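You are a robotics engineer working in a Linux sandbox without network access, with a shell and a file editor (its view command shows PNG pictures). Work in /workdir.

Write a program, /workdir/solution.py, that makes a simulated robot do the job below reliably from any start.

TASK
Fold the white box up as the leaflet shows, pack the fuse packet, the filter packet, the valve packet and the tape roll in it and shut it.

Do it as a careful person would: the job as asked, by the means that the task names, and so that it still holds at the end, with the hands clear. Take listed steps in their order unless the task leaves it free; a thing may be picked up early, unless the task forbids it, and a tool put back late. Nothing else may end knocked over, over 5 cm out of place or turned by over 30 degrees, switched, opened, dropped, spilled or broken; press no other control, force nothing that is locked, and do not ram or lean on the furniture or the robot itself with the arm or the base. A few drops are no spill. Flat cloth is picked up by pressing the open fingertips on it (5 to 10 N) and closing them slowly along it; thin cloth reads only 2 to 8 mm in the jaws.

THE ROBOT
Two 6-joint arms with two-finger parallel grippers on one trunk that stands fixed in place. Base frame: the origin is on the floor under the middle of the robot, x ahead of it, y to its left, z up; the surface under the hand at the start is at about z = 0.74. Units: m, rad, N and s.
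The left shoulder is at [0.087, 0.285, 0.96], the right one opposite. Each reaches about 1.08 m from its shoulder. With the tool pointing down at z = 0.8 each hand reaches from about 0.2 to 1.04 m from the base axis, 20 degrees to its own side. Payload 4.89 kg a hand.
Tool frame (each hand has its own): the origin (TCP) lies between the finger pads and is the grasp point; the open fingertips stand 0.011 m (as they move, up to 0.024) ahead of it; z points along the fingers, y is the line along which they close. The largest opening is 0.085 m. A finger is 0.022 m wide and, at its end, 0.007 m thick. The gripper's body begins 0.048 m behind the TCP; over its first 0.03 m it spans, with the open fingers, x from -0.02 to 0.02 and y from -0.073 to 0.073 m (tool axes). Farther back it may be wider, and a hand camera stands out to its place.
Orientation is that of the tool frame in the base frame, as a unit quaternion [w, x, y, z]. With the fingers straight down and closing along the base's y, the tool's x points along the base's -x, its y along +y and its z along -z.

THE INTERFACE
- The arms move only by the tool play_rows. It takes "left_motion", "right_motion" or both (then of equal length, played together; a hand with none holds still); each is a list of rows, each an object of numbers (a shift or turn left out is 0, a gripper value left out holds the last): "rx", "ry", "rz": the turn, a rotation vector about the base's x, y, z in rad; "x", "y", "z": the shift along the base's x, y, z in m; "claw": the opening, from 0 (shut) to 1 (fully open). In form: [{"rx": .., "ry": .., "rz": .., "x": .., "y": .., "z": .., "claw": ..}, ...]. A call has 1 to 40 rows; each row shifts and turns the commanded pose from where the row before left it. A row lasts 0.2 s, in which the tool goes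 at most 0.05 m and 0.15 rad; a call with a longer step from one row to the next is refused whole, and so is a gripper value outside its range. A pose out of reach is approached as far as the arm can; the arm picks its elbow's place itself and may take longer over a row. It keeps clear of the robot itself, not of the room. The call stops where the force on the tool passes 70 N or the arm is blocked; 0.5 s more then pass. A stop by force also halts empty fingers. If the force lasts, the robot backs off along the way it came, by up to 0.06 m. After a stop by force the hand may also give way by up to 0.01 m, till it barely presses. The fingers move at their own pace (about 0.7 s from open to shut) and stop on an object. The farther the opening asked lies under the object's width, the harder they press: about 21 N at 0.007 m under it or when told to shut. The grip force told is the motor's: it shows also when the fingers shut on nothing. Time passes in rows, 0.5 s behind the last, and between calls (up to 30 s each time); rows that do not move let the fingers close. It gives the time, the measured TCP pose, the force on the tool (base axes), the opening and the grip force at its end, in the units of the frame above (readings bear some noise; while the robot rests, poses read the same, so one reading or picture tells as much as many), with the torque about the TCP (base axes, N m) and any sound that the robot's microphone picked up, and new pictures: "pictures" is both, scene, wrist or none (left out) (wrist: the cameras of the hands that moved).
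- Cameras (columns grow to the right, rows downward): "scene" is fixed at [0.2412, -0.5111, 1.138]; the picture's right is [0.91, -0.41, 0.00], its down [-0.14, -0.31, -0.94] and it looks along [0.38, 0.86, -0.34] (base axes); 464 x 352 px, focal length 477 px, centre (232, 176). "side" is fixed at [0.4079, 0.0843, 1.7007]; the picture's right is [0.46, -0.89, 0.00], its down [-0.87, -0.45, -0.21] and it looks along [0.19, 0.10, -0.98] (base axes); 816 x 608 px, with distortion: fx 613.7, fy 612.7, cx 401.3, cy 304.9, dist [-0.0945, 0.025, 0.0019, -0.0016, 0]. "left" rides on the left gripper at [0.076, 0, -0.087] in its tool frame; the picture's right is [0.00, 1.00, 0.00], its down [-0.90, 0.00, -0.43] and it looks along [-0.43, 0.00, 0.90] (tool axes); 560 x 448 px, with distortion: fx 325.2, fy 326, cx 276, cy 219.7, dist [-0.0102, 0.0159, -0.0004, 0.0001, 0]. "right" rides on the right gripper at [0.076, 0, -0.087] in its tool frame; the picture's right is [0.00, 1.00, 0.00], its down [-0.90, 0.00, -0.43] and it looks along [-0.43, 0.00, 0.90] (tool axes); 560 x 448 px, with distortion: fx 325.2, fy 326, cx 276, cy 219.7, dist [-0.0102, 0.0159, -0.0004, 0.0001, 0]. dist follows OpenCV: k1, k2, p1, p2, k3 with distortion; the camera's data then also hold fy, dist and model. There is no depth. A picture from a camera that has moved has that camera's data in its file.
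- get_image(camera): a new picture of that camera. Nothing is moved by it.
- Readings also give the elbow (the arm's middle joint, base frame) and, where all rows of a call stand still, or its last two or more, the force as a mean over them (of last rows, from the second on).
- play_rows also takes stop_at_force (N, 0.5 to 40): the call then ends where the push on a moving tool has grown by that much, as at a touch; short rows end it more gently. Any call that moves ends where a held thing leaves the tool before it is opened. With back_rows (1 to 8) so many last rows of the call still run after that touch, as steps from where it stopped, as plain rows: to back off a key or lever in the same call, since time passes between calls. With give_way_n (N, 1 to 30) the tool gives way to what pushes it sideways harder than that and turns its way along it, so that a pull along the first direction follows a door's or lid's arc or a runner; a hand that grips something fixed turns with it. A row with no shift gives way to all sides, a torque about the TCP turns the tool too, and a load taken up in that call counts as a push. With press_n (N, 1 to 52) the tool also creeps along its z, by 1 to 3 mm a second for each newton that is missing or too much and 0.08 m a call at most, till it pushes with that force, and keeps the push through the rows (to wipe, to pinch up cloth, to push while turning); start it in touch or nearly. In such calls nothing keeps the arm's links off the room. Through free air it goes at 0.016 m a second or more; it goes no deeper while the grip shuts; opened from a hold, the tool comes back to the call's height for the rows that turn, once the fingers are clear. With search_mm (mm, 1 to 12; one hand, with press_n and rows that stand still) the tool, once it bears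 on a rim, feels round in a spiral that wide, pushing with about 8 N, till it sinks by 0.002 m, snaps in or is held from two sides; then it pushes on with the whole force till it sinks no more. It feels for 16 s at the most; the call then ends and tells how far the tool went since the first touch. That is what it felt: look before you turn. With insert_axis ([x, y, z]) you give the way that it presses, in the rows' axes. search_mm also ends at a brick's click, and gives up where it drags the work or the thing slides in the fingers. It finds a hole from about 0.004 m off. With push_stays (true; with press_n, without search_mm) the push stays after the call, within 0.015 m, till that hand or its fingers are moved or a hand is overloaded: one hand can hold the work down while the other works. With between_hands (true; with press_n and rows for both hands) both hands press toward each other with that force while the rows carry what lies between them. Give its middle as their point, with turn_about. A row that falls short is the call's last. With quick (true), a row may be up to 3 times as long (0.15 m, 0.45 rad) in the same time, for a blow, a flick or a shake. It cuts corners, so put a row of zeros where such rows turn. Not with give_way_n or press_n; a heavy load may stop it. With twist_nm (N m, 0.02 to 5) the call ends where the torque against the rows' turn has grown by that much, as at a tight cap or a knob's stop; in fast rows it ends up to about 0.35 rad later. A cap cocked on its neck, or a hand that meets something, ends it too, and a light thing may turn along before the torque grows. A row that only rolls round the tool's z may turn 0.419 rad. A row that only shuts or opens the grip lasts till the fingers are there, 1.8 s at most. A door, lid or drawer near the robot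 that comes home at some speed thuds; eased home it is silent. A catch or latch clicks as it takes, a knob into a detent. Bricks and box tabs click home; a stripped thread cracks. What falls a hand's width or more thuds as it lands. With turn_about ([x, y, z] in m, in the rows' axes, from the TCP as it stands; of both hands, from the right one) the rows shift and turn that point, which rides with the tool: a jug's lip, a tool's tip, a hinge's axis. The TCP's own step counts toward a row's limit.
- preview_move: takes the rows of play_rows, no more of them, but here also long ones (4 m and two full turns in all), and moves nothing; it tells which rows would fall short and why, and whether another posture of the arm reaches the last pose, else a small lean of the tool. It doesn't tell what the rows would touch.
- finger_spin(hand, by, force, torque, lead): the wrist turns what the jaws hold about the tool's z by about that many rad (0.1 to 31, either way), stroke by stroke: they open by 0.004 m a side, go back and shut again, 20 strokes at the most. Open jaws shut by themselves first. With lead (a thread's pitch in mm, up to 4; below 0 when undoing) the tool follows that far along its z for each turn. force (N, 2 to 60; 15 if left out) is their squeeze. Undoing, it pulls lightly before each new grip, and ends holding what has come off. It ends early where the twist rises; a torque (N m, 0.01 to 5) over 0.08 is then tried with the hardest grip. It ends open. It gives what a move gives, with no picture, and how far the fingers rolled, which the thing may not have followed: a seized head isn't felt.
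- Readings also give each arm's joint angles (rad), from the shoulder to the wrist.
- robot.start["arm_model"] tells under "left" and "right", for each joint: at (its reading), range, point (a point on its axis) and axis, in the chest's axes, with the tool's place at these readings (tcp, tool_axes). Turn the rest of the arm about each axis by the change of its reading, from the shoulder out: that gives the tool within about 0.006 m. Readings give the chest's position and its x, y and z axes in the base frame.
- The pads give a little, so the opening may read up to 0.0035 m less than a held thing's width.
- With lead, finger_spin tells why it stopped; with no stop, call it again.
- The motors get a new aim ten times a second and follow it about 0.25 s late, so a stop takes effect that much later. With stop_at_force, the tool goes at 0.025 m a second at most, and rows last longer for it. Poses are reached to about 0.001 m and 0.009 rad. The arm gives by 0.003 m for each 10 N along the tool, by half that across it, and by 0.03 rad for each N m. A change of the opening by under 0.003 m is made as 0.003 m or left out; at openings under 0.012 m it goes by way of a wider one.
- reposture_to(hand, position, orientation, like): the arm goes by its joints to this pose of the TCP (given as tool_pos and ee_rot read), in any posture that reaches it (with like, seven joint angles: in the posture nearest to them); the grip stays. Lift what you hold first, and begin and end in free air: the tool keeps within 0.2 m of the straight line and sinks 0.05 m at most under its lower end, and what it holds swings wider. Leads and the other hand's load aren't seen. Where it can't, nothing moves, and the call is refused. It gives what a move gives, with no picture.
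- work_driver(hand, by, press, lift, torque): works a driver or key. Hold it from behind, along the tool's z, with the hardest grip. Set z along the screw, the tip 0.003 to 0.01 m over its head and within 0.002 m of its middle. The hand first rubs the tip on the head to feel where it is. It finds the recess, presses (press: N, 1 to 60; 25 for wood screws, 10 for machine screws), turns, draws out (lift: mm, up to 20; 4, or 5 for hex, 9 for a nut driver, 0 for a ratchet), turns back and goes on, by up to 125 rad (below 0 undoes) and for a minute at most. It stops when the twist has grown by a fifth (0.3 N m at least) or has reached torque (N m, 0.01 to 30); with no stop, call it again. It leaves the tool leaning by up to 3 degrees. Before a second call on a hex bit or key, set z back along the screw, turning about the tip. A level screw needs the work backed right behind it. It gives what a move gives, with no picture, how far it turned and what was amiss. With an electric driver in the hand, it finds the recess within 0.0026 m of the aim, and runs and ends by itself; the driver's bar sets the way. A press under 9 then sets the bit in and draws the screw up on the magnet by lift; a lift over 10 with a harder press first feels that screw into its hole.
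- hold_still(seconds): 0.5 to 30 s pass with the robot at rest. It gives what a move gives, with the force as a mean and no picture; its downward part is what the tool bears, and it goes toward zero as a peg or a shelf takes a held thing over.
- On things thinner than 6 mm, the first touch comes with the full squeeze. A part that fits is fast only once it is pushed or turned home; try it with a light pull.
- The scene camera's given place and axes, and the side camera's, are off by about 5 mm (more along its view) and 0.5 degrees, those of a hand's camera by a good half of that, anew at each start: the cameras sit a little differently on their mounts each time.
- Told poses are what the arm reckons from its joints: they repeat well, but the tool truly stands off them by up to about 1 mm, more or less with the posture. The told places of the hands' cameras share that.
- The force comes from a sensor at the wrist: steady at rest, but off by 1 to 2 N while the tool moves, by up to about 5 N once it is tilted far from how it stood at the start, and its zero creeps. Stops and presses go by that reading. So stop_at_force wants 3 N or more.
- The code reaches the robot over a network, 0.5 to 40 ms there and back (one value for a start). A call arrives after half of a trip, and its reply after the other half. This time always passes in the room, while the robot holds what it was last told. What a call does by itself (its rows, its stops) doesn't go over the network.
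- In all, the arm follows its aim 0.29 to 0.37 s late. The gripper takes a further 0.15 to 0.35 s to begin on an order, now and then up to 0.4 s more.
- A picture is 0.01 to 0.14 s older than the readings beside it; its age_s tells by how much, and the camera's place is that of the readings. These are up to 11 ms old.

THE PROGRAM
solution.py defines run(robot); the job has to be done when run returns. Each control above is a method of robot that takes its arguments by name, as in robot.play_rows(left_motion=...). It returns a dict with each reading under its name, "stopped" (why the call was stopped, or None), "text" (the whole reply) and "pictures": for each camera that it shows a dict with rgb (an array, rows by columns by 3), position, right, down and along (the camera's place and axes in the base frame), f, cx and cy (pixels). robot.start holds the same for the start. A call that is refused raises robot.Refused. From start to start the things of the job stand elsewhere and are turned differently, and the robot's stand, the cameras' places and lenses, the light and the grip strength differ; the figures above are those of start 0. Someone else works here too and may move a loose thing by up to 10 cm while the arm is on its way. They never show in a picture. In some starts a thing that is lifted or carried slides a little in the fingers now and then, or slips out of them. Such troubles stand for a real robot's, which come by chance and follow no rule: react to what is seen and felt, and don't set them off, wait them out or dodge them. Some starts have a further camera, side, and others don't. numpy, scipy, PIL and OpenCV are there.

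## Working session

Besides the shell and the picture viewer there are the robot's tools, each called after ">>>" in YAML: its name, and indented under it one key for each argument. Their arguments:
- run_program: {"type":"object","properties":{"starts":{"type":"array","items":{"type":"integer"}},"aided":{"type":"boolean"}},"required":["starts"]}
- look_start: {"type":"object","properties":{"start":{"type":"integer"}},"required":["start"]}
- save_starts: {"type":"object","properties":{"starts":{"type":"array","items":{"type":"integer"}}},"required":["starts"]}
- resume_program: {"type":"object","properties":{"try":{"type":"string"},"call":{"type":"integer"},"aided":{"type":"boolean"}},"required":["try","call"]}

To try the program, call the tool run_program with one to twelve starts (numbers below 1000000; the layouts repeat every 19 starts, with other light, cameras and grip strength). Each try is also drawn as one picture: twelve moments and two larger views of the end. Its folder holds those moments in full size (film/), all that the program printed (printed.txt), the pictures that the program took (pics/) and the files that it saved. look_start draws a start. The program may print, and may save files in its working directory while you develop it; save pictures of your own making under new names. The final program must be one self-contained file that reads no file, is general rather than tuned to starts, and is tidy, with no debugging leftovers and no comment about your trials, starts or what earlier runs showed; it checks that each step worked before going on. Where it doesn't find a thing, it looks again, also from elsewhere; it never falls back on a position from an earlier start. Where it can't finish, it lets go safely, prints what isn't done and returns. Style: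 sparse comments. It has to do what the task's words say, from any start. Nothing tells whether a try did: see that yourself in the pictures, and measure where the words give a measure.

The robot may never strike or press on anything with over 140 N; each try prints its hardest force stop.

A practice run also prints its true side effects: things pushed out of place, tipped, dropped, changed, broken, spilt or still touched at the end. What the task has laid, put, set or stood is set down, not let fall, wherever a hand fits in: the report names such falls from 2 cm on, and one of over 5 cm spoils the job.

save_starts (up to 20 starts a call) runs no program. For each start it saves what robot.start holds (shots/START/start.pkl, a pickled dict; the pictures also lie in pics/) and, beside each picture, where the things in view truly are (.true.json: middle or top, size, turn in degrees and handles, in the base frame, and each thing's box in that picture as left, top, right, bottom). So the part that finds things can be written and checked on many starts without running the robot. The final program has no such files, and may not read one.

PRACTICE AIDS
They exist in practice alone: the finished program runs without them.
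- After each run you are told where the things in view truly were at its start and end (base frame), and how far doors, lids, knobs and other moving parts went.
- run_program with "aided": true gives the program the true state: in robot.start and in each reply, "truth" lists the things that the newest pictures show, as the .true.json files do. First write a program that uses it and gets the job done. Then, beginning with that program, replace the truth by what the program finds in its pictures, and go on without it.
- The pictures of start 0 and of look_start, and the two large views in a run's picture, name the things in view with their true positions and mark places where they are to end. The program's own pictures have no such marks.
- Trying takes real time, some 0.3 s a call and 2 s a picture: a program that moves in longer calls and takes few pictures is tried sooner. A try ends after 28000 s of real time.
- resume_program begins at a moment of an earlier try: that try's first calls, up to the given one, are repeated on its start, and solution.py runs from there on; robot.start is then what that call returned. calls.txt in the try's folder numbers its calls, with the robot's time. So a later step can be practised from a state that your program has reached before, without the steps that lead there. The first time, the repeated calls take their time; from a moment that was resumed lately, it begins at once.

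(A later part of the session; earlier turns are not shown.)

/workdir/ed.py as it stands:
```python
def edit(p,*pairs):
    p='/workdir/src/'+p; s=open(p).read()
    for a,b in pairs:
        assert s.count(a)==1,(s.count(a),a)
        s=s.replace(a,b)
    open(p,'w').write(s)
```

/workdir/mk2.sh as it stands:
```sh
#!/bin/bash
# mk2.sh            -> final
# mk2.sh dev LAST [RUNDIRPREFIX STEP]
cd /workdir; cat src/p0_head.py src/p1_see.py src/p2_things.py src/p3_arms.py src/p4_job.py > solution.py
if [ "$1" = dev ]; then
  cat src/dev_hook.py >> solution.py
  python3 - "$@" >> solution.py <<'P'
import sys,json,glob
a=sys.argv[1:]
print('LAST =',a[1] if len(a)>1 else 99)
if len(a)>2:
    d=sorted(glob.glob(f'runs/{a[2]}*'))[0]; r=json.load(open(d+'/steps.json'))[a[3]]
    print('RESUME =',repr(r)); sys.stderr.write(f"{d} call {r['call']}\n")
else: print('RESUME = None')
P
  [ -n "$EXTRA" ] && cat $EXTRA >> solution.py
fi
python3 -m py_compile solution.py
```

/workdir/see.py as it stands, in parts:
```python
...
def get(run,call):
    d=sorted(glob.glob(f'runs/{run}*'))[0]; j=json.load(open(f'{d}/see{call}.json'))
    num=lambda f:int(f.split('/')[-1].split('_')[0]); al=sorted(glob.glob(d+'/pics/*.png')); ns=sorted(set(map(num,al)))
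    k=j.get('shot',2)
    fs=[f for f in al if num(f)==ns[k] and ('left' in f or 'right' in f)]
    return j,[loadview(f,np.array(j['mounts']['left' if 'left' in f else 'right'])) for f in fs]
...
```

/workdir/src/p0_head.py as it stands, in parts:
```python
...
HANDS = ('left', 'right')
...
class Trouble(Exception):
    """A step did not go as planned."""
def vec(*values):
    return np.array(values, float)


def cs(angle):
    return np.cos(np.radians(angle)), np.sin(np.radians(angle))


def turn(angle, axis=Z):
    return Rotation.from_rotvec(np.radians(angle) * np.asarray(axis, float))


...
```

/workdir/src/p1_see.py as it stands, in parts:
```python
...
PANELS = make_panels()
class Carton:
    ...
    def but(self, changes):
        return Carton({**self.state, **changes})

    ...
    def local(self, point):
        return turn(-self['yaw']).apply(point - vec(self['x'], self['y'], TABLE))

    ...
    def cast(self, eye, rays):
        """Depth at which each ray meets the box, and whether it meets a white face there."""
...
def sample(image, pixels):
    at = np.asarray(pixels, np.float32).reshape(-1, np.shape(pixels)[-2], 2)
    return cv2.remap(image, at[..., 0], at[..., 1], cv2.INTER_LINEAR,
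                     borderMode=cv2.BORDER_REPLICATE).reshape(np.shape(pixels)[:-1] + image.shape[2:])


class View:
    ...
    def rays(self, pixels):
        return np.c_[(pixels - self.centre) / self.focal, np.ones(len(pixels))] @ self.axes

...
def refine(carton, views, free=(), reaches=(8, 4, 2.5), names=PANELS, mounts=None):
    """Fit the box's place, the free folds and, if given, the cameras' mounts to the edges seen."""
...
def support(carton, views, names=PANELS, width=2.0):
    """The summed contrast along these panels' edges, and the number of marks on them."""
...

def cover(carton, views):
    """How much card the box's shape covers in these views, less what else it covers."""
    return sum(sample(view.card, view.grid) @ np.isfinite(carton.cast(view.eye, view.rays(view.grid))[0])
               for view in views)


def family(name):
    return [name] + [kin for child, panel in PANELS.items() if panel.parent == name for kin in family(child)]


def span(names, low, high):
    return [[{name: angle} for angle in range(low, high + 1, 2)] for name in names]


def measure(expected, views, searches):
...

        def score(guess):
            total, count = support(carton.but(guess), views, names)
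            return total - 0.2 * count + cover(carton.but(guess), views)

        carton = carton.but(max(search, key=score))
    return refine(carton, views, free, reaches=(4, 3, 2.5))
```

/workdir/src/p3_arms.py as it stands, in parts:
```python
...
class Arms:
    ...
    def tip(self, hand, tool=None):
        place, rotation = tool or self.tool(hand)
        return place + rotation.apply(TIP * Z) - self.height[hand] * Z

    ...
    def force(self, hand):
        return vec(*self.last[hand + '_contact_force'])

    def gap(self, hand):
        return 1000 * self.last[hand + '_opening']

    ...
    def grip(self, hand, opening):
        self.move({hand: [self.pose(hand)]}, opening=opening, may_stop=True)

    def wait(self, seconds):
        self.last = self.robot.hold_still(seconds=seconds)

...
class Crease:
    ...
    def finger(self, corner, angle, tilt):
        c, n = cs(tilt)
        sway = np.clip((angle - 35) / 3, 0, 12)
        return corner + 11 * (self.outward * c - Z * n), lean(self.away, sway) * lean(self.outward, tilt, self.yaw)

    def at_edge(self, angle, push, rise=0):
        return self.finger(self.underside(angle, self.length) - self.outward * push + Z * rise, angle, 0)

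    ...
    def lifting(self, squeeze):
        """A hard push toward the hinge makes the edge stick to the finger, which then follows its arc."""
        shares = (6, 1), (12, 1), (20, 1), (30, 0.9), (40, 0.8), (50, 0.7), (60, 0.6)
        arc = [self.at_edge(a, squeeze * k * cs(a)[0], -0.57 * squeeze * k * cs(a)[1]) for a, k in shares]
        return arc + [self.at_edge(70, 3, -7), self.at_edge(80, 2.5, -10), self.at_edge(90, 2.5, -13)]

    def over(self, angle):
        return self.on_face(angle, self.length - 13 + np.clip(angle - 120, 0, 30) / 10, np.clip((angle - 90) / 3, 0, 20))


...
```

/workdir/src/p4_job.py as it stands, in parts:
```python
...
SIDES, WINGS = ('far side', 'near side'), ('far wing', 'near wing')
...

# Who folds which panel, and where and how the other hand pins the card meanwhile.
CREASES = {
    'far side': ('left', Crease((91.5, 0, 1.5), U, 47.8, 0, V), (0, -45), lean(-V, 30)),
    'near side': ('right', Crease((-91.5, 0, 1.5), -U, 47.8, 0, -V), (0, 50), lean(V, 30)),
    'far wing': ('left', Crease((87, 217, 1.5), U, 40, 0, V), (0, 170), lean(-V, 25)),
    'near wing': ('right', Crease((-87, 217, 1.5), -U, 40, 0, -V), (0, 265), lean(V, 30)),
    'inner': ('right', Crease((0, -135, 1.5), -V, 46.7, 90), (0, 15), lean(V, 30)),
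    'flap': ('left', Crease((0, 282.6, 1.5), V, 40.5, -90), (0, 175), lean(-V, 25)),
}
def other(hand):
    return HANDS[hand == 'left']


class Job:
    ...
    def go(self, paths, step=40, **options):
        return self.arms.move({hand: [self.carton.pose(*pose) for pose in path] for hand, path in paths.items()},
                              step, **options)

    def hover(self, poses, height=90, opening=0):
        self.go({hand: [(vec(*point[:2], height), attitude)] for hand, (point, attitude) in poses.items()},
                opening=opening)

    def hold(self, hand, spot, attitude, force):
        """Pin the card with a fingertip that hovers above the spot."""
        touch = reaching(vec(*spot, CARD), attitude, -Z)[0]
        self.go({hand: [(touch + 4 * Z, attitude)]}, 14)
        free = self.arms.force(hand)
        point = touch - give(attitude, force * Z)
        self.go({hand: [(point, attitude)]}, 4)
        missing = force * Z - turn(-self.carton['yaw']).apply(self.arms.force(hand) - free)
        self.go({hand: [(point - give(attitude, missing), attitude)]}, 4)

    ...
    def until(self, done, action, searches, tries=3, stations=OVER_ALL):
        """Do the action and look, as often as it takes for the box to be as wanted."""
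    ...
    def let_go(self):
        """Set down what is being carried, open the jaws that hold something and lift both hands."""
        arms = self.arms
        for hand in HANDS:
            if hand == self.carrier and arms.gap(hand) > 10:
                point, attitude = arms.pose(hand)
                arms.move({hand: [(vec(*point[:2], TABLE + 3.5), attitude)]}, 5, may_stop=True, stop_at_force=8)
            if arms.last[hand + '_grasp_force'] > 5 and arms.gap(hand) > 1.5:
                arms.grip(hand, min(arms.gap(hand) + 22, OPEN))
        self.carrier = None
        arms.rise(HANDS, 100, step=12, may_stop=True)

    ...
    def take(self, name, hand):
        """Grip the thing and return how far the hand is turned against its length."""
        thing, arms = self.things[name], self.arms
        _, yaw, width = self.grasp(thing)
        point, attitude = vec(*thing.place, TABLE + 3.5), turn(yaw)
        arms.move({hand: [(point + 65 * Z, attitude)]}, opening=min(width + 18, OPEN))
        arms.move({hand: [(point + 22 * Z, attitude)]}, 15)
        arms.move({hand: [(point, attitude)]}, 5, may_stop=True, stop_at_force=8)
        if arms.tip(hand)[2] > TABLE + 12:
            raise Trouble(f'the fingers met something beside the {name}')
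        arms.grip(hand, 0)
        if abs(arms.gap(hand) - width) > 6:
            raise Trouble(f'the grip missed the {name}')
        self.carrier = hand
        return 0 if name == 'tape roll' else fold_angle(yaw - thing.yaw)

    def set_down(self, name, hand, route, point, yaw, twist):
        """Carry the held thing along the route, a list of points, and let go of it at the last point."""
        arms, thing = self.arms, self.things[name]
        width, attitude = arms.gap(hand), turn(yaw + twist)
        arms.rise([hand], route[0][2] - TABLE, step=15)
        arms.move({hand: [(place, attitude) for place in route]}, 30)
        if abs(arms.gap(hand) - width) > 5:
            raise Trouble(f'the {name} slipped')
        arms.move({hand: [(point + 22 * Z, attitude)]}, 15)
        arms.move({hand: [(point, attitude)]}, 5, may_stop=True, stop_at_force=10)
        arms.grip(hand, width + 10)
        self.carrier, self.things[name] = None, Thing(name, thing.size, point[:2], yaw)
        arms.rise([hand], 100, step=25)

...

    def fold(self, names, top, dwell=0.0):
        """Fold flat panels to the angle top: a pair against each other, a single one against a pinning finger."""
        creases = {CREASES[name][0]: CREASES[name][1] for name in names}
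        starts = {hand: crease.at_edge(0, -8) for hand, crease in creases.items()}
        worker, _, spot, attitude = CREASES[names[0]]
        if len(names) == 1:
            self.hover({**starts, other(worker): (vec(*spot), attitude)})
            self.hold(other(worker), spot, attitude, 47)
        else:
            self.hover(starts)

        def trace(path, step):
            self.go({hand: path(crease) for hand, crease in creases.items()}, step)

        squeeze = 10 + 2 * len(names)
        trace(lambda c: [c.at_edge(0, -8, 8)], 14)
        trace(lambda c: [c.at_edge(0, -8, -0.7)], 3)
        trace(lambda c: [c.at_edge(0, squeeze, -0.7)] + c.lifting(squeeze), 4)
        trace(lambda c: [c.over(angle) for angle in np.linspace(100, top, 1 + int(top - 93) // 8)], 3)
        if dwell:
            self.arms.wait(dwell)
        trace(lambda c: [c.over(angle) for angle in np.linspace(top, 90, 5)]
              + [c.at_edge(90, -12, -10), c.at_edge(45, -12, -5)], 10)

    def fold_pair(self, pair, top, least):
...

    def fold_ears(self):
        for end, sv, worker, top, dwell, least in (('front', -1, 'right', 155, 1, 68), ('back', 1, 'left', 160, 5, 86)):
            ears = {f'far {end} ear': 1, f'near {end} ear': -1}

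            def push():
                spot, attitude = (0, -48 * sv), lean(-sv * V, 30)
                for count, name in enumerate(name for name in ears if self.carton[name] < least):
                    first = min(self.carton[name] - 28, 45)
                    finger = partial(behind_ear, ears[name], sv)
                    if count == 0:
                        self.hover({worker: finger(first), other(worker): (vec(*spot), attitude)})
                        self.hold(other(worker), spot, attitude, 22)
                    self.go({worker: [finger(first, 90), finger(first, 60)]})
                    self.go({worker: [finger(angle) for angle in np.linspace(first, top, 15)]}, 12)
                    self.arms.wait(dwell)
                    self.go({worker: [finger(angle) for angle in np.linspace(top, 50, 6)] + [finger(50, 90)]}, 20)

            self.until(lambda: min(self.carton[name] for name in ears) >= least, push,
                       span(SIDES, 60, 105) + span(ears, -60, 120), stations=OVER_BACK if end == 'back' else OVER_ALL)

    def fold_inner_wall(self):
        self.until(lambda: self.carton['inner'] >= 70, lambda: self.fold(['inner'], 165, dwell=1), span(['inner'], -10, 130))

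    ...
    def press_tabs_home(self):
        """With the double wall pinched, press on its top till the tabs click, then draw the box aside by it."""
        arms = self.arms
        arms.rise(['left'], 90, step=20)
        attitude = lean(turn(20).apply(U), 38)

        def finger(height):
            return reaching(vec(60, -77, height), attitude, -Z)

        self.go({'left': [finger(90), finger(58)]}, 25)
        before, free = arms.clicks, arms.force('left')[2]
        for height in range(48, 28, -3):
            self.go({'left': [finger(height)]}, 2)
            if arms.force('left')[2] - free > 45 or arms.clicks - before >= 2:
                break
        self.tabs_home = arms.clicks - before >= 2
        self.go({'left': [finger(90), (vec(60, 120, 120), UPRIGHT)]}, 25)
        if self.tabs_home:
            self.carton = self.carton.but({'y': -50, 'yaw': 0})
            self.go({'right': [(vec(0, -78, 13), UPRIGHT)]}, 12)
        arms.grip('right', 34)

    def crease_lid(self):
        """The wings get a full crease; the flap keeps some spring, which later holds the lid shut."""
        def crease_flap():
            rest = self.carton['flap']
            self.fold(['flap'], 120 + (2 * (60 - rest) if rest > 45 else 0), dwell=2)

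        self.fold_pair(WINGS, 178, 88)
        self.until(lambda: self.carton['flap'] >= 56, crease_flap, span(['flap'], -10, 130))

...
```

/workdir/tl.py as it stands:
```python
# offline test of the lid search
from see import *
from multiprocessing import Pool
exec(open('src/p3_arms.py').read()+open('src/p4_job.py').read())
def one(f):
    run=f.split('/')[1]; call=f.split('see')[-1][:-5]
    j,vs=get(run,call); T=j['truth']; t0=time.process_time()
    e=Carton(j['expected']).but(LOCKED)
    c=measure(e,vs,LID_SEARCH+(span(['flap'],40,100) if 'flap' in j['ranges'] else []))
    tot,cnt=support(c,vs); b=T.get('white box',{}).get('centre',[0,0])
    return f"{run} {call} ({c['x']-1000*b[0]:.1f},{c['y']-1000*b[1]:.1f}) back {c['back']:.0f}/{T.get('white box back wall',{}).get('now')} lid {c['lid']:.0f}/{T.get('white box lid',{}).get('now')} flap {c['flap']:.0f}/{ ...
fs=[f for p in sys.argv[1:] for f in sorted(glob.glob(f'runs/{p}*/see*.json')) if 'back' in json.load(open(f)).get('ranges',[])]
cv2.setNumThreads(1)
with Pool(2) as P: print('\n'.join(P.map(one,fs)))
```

View /workdir/v/m.jpg

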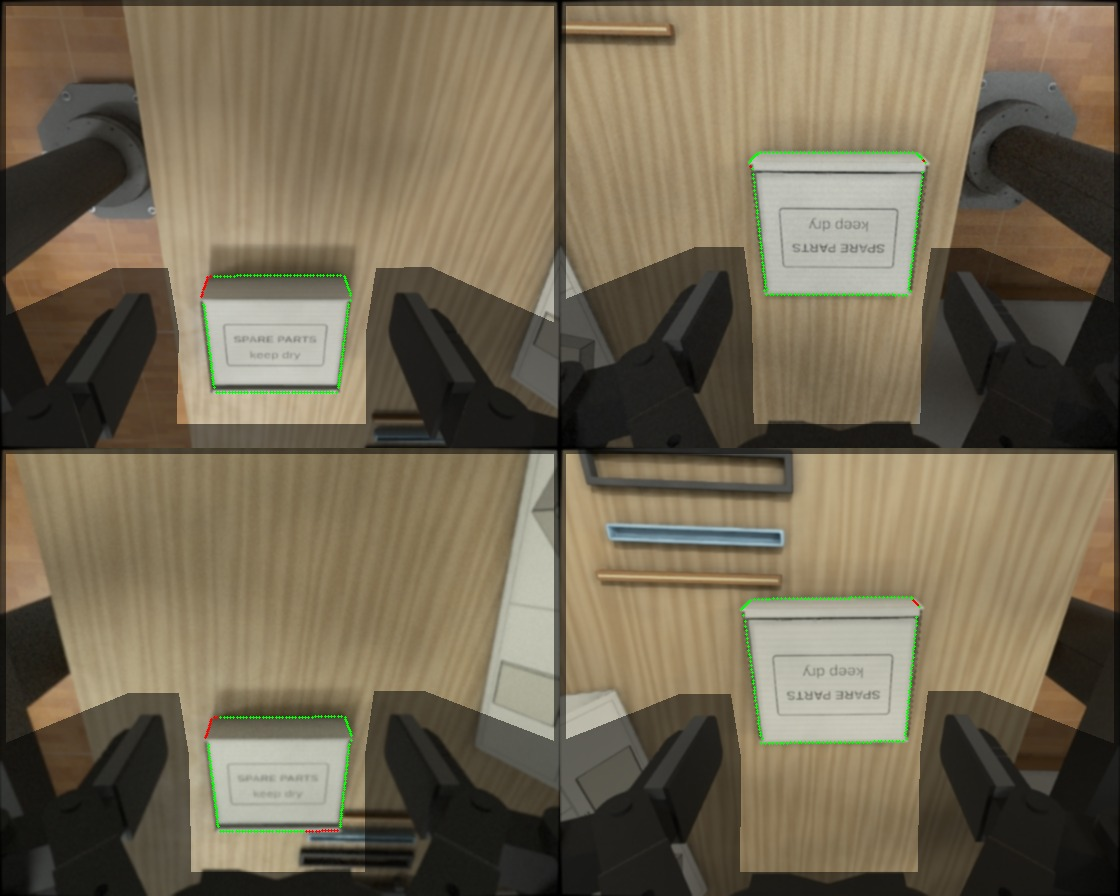

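```bash
cd /workdir && python3 - <<'E'
from ed import edit
edit('p1_see.py',('''def cover(carton, views):
    """How much card the box's shape covers in these views, less what else it covers."""
    return sum(sample(view.card, view.grid) @ np.isfinite(carton.cast(view.eye, view.rays(view.grid))[0])
               for view in views)
''','''def agreement(carton, views, names=PANELS):
    """How well the views bear the box out, by its edges and by what its shape covers."""
    total, count = support(carton, views, names)
    return total - 0.2 * count + sum(
        sample(view.card, view.grid) @ np.isfinite(carton.cast(view.eye, view.rays(view.grid))[0]) for view in views)
'''),('''
        def score(guess):
            total, count = support(carton.but(guess), views, names)
            return total - 0.2 * count + cover(carton.but(guess), views)

        carton = carton.but(max(search, key=score))
    return refine(carton, views, free, reaches=(4, 3, 2.5))
''','''        carton = max(map(carton.but, search), key=partial(agreement, views=views, names=names))
    return max((refine(carton, views, each, reaches=(4, 3, 2.5)) for each in (free, ())),
               key=partial(agreement, views=views))
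'''))
edit('p3_arms.py',('''    def gap(self, hand):
''','''    def is_holding(self, hand):
        return self.last[hand + '_grasp_force'] > 3 and self.gap(hand) > 1.5

    def gap(self, hand):
'''))
edit('p4_job.py',('''        arms.grip(hand, 0)
        if abs(arms.gap(hand) - width) > 6:
''','''        arms.grip(hand, width - 5.5)
        if not arms.is_holding(hand) or arms.gap(hand) > width + 5:
'''),('''        if abs(arms.gap(hand) - width) > 5:
            raise Trouble(f'the {name} slipped')''','''        if not arms.is_holding(hand):
            raise Trouble(f'the {name} slipped')'''),
('''            if hand == self.carrier and arms.gap(hand) > 10:''','''            if hand == self.carrier and arms.is_holding(hand):'''),
('''            if arms.last[hand + '_grasp_force'] > 5 and arms.gap(hand) > 1.5:''','''            if arms.is_holding(hand):'''),
('''            self.go({'left': [finger(height)]}, 2)
            if arms.force('left')[2] - free > 45 or arms.clicks - before >= 2:''','''            self.go({'left': [finger(height)]}, 2)
            if arms.force('left')[2] - free > 58 or arms.clicks - before >= 2:'''),
("for height in range(48, 28, -3):","for height in (48, 45, 42, 39, *range(37, 22, -2)):"),
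)
s=open('src/p4_job.py').read()
a=s.index("    def fold(self, names"); b=s.index("    def fold_ears(self)")
s=s[:a]+'''    def fold(self, name, top, dwell):
        """Fold a flat panel over to the angle top, against a finger that pins the card."""
        worker, crease, squeeze, spot, attitude = CREASES[name]
        self.hover({worker: crease.at_edge(0, -8), other(worker): (vec(*spot), attitude)})
        self.hold(other(worker), spot, attitude, 47, brace=crease.outward * max(1.8 * squeeze - 18, 0))
        self.go({worker: [crease.at_edge(0, -8, 8)]}, 14)
        self.go({worker: [crease.at_edge(0, -8, -0.7)]}, 3)
        self.go({worker: [crease.at_edge(0, squeeze, -0.7)] + crease.lifting(squeeze)}, 4)
        self.go({worker: [crease.over(angle) for angle in np.linspace(100, top, 1 + int(top - 93) // 8)]}, 3)
        self.arms.wait(dwell)
        self.go({worker: [crease.over(angle) for angle in np.linspace(top, 90, 5)]
                 + [crease.at_edge(90, -12, -10), crease.at_edge(45, -12, -5)]}, 10)

    def fold_each(self, names, top, dwell, least):
        for name in names:
            self.until(lambda: self.carton[name] >= least, partial(self.fold, name, top, dwell),
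                       span([name], -10, 130) + span(family(name)[1:], -70, 30), tries=4)

    def fold_sides(self):
        self.fold_each(SIDES, 170, 6, 83)

'''+s[b:]
open('src/p4_job.py','w').write(s)
edit('p4_job.py',("""        self.until(lambda: self.carton['inner'] >= 70, lambda: self.fold(['inner'], 165, dwell=1), span(['inner'], -10, 130))""","""        self.fold_each(['inner'], 165, 1, 70)"""),
("""self.fold(['flap'], 120 + (2 * (60 - rest) if rest > 45 else 0), dwell=2)""","""self.fold('flap', 120 + (2 * (60 - rest) if rest > 45 else 0), 2)"""),
("self.fold_pair(WINGS, 178, 88)","self.fold_each(WINGS, 178, 6, 88)"),
("47.8, 0, V), (0, -45)","47.8, 0, V), 13, (0, -45)"),("47.8, 0, -V), (0, 50)","47.8, 0, -V), 13, (0, 50)"),
("40, 0, V), (0, 170)","40, 0, V), 13, (0, 170)"),("40, 0, -V), (0, 265)","40, 0, -V), 13, (0, 265)"),
("46.7, 90), (0, 15)","46.7, 90), 19, (0, 15)"),("40.5, -90), (0, 175)","40.5, -90), 13, (0, 175)"),
('''    def hold(self, hand, spot, attitude, force):
        """Pin the card with a fingertip that hovers above the spot."""''','''    def hold(self, hand, spot, attitude, force, brace=0 * Z):
        """Pin the card with a fingertip that hovers above the spot, and brace it with a sideways force."""'''),
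("""        missing = force * Z - turn(""","""        missing = force * Z - brace - turn("""),
("# Who folds which panel, and where and how the other hand pins the card meanwhile.","# Who folds which panel, pushing how far into its edge, and where and how the other hand pins the card meanwhile."))
E
export OMP_NUM_THREADS=1 OPENBLAS_NUM_THREADS=1; python3 tl.py 053 | cut -c1-100
cat > x.py <<'E'
def innertest(self):
    name = 'inner'; a = self.arms
    def sh(t):
        a.robot.get_image(camera='right'); T = a.robot.truth; c = self.carton
        print(t, [T.get('white box ' + k, {}).get('now') for k in ('front wall', 'wall top', 'inner wall')], *[f"{c.local(a.tip(h))[1:]}{a.force(h)[1:]}" for h in HANDS])
    worker, crease, squeeze, spot, attitude = CREASES[name]
    self.hover({worker: crease.at_edge(0, -8), other(worker): (vec(*spot), attitude)})
    self.hold(other(worker), spot, attitude, 47, brace=crease.outward * max(1.8 * squeeze - 18, 0))
    self.go({worker: [crease.at_edge(0, -8, 8)]}, 14)
    self.go({worker: [crease.at_edge(0, -8, -0.7)]}, 3)
    for k, pose in enumerate([crease.at_edge(0, squeeze, -0.7)] + crease.lifting(squeeze)[:8]):
        self.go({worker: [pose]}, 4); sh(k)
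STEPS = STEPS[:5] + (('', innertest),)
E
EXTRA=x.py ./mk2.sh dev 99 053_start4 5
```

```text
053_start11 201 (0.9,1.3) back 46/None lid -5/0.1 flap 62/60.3 sup 0.75 16s
053_start11 248 (1.0,1.4) back 46/None lid -6/0.1 flap 62/60.3 sup 0.75 17s
053_start11 272 (1.7,1.0) back 89/None lid 91/94.1 flap 68/85.7 sup 0.93 18s
053_start11 287 (1.8,0.6) back 89/None lid 88/94.1 flap 72/85.7 sup 0.92 18s
053_start6 216 (0.4,-0.1) back 50/None lid -8/3.0 flap 62/60.5 sup 0.77 17s
053_start6 263 (0.8,-0.0) back 50/None lid -8/3.0 flap 62/60.5 sup 0.77 16s
053_start6 286 (0.6,0.5) back 89/None lid 91/94.0 flap 72/85.7 sup 0.94 18s
053_start6 301 (0.8,-0.5) back 89/None lid 88/94.4 flap 72/85.3 sup 0.92 17s
053_start9 225 (-0.1,-1.2) back 40/None lid 1/0.2 flap 62/61.1 sup 0.74 16s
053_start9 272 (-0.1,1.6) back 44/None lid -3/0.2 flap 62/61.1 sup 0.71 16s
053_start9 296 (0.6,1.4) back 89/None lid 91/94.2 flap 72/85.6 sup 0.89 17s
053_start9 311 (0.7,1.4) back 89/None lid 91/94.1 flap 72/85.6 sup 0.88 17sruns/053_start4 call 109
```

>>> resume_program:
  try: "runs/053_start4"
  call: 109
  aided: true

```text
start 4: the program ran to its end; ended at 296 s after 24 calls; force stops 0; side effects: spares box is still touched; spares box inner is still touched; picture: runs/055_start4/film.png
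truly, at the start (base frame, m): white box middle [0.652, -0.004, 0.741], turned -31.0 degrees; fuse packet middle [0.827, 0.084, 0.751], turned 60.0 degrees; white box inside top [0.653, -0.003, 0.743], turned -31.0 degrees; filter packet middle [0.637, 0.329, 0.749], turned -10.0 degrees; valve packet middle [0.829, -0.042, 0.749], turned 56.0 degrees; tape roll middle [0.788, 0.168, 0.751], turned 56.0 degrees; white box inner wall middle [0.57, -0.141, 0.741], turned to -0.0 degrees (shut 90.0, open 0.0); white box wall top middle [0.584, -0.118, 0.741], turned to -0.0 degrees (shut 90.0, open 0.0); white box front wall middle [0.598, -0.095, 0.741], turned to -0.0 degrees (shut 90.0, open 0.0); white box left front ear middle [0.498, -0.037, 0.742], turned to -0.0 degrees (shut 90.0, open 0.0); white box right front ear middle [0.696, -0.156, 0.741], turned to -0.0 degrees (shut 90.0, open 0.0); white box left lid wing middle [0.67, 0.23, 0.741], turned to 0.0 degrees (shut 90.0, open 0.0); white box left back ear middle [0.608, 0.146, 0.741], turned to 0.0 degrees (shut 90.0, open 0.0); white box left side middle [0.553, 0.055, 0.741], turned to 0.0 degrees (shut 90.0, open 0.0); white box right side middle [0.752, -0.064, 0.741], turned to 0.0 degrees (shut 90.0, open 0.0); white box lid middle [0.759, 0.173, 0.741], turned to 0.0 degrees (shut 90.0, open 0.0)
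truly, at the end (base frame, m): white box middle [0.539, 0.028, 0.741], turned 0.0 degrees; fuse packet middle [0.458, -0.345, 0.748], turned 0.0 degrees; white box inside top [0.539, 0.029, 0.743], turned 0.0 degrees; filter packet middle [0.537, -0.346, 0.749], turned 0.0 degrees; valve packet middle [0.455, -0.27, 0.749], turned 0.0 degrees; tape roll middle [0.535, -0.271, 0.748], turned 58.0 degrees; white box inner wall middle [0.54, -0.12, 0.764], turned to 49.8 degrees (shut 90.0, open 0.0); white box wall top middle [0.54, -0.105, 0.742], turned to 12.4 degrees (shut 90.0, open 0.0); white box left back ear middle [0.472, 0.104, 0.768], turned to 93.9 degrees (shut 90.0, open 0.0); white box right back ear middle [0.605, 0.105, 0.767], turned to 91.8 degrees (shut 90.0, open 0.0); white box back wall middle [0.539, 0.134, 0.741], turned to 0.2 degrees (shut 90.0, open 0.0); white box front wall middle [0.54, -0.078, 0.741], turned to -0.1 degrees (shut 90.0, open 0.0); white box left side middle [0.446, 0.027, 0.766], turned to 84.7 degrees (shut 90.0, open 0.0); white box right side middle [0.632, 0.028, 0.766], turned to 86.3 degrees (shut 90.0, open 0.0); white box left front ear middle [0.475, -0.056, 0.768], turned to 80.7 degrees (shut 90.0, open 0.0); white box right front ear middle [0.604, -0.053, 0.767], turned to 83.7 degrees (shut 90.0, open 0.0)
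truly, parts that move: white box inner wall turns from 90 (shut) to 0 (open) degrees: -0 at the start, -0 to 49.8 on the way, 49.8 at the end; white box wall top turns from 90 (shut) to 0 (open) degrees: -0 at the start, -0 to 13.7 on the way, 12.4 at the end; white box front wall turns from 90 (shut) to 0 (open) degrees: -0 at the start, -0.1 to 0.1 on the way, -0.1 at the end; white box left front ear turns from 90 (shut) to 0 (open) degrees: -0 at the start, -46.6 to 148.4 on the way, 80.7 at the end; white box right front ear turns from 90 (shut) to 0 (open) degrees: -0 at the start, -53.1 to 153.9 on the way, 83.7 at the end; white box left lid wing turns from 90 (shut) to 0 (open) degrees: 0 at the start, 0 to 0 on the way, 0 at the end; white box left back ear turns from 90 (shut) to 0 (open) degrees: 0 at the start, -47 to 160.6 on the way, 93.9 at the end; white box left side turns from 90 (shut) to 0 (open) degrees: 0 at the start, 0 to 153.4 on the way, 84.7 at the end
#5 innertest [109] t=275
0 [0.0, 0.2, 0.3] [16.7  3.1][20.5 39.7] [-186.3    0.3][-38.6   3.8]
1 [-0.0, 1.9, 2.3] [16.7  3.1][20.6 39.8] [-185.8    3.3][-36.3   1.6]
2 [-0.0, 4.2, 4.8] [16.7  3.1][20.3 39.8] [-185.1    7.3][-35.8   3.1]
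3 [-0.1, 7.6, 9.1] [16.7  3.1][20.4 39.1] [-183.4   13.7][-35.    6.9]
4 [-0.1, 12.3, 14.1] [16.7  3.1][19.9 39.5] [-180.9   21.3][-27.9   8.7]
5 [-0.1, 13.7, 22.5] [16.7  3.1][19.4 38.9] [-177.1   28.2][-19.1   7.9]
6 [-0.1, 13.7, 32.2] [16.6  3.1][19.3 39.8] [-172.4   33.1][-12.4   6.3]
7 [-0.0, 13.7, 40.0] [16.6  3.1][18.5 38.8] [-167.8   37.1][-8.5  4.4]
8 [-0.1, 12.4, 49.8] [16.4  3.1][18.5 39.2] [-162.2   40.7][-8.1  7.5]
DONE 296.2
```

```bash
cd /workdir && python3 - <<'E'
from ed import edit
edit('p3_arms.py',("shares = (6, 1), (12, 1), (20, 1), (30, 0.9), (40, 0.8), (50, 0.7), (60, 0.6)","shares = (0, 0.7), (6, 0.8), (12, 0.9), (20, 1), (30, 1), (40, 0.8), (50, 0.6), (60, 0.45)"),
("-0.57 * squeeze * k * cs(a)[1]) for","-0.57 * squeeze * k * cs(a)[1] - 0.7) for"))
edit('p4_job.py',("[crease.at_edge(0, squeeze, -0.7)] + crease.lifting(squeeze)","crease.lifting(squeeze)"),
("47.8, 0, V), 13,","47.8, 0, V), 15,"),("47.8, 0, -V), 13,","47.8, 0, -V), 15,"),("40, 0, V), 13,","40, 0, V), 15,"),("40, 0, -V), 13,","40, 0, -V), 15,"),("-90), 13,","-90), 15,"),("46.7, 90), 19,","46.7, 90), 20,"),
("attitude, 47, brace=crease.outward * max(1.8 * squeeze - 18, 0))","attitude, 52, brace=crease.outward * (1.8 * squeeze - 20))"))
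E
./mk2.sh dev 99
```

```text
(no output)
```

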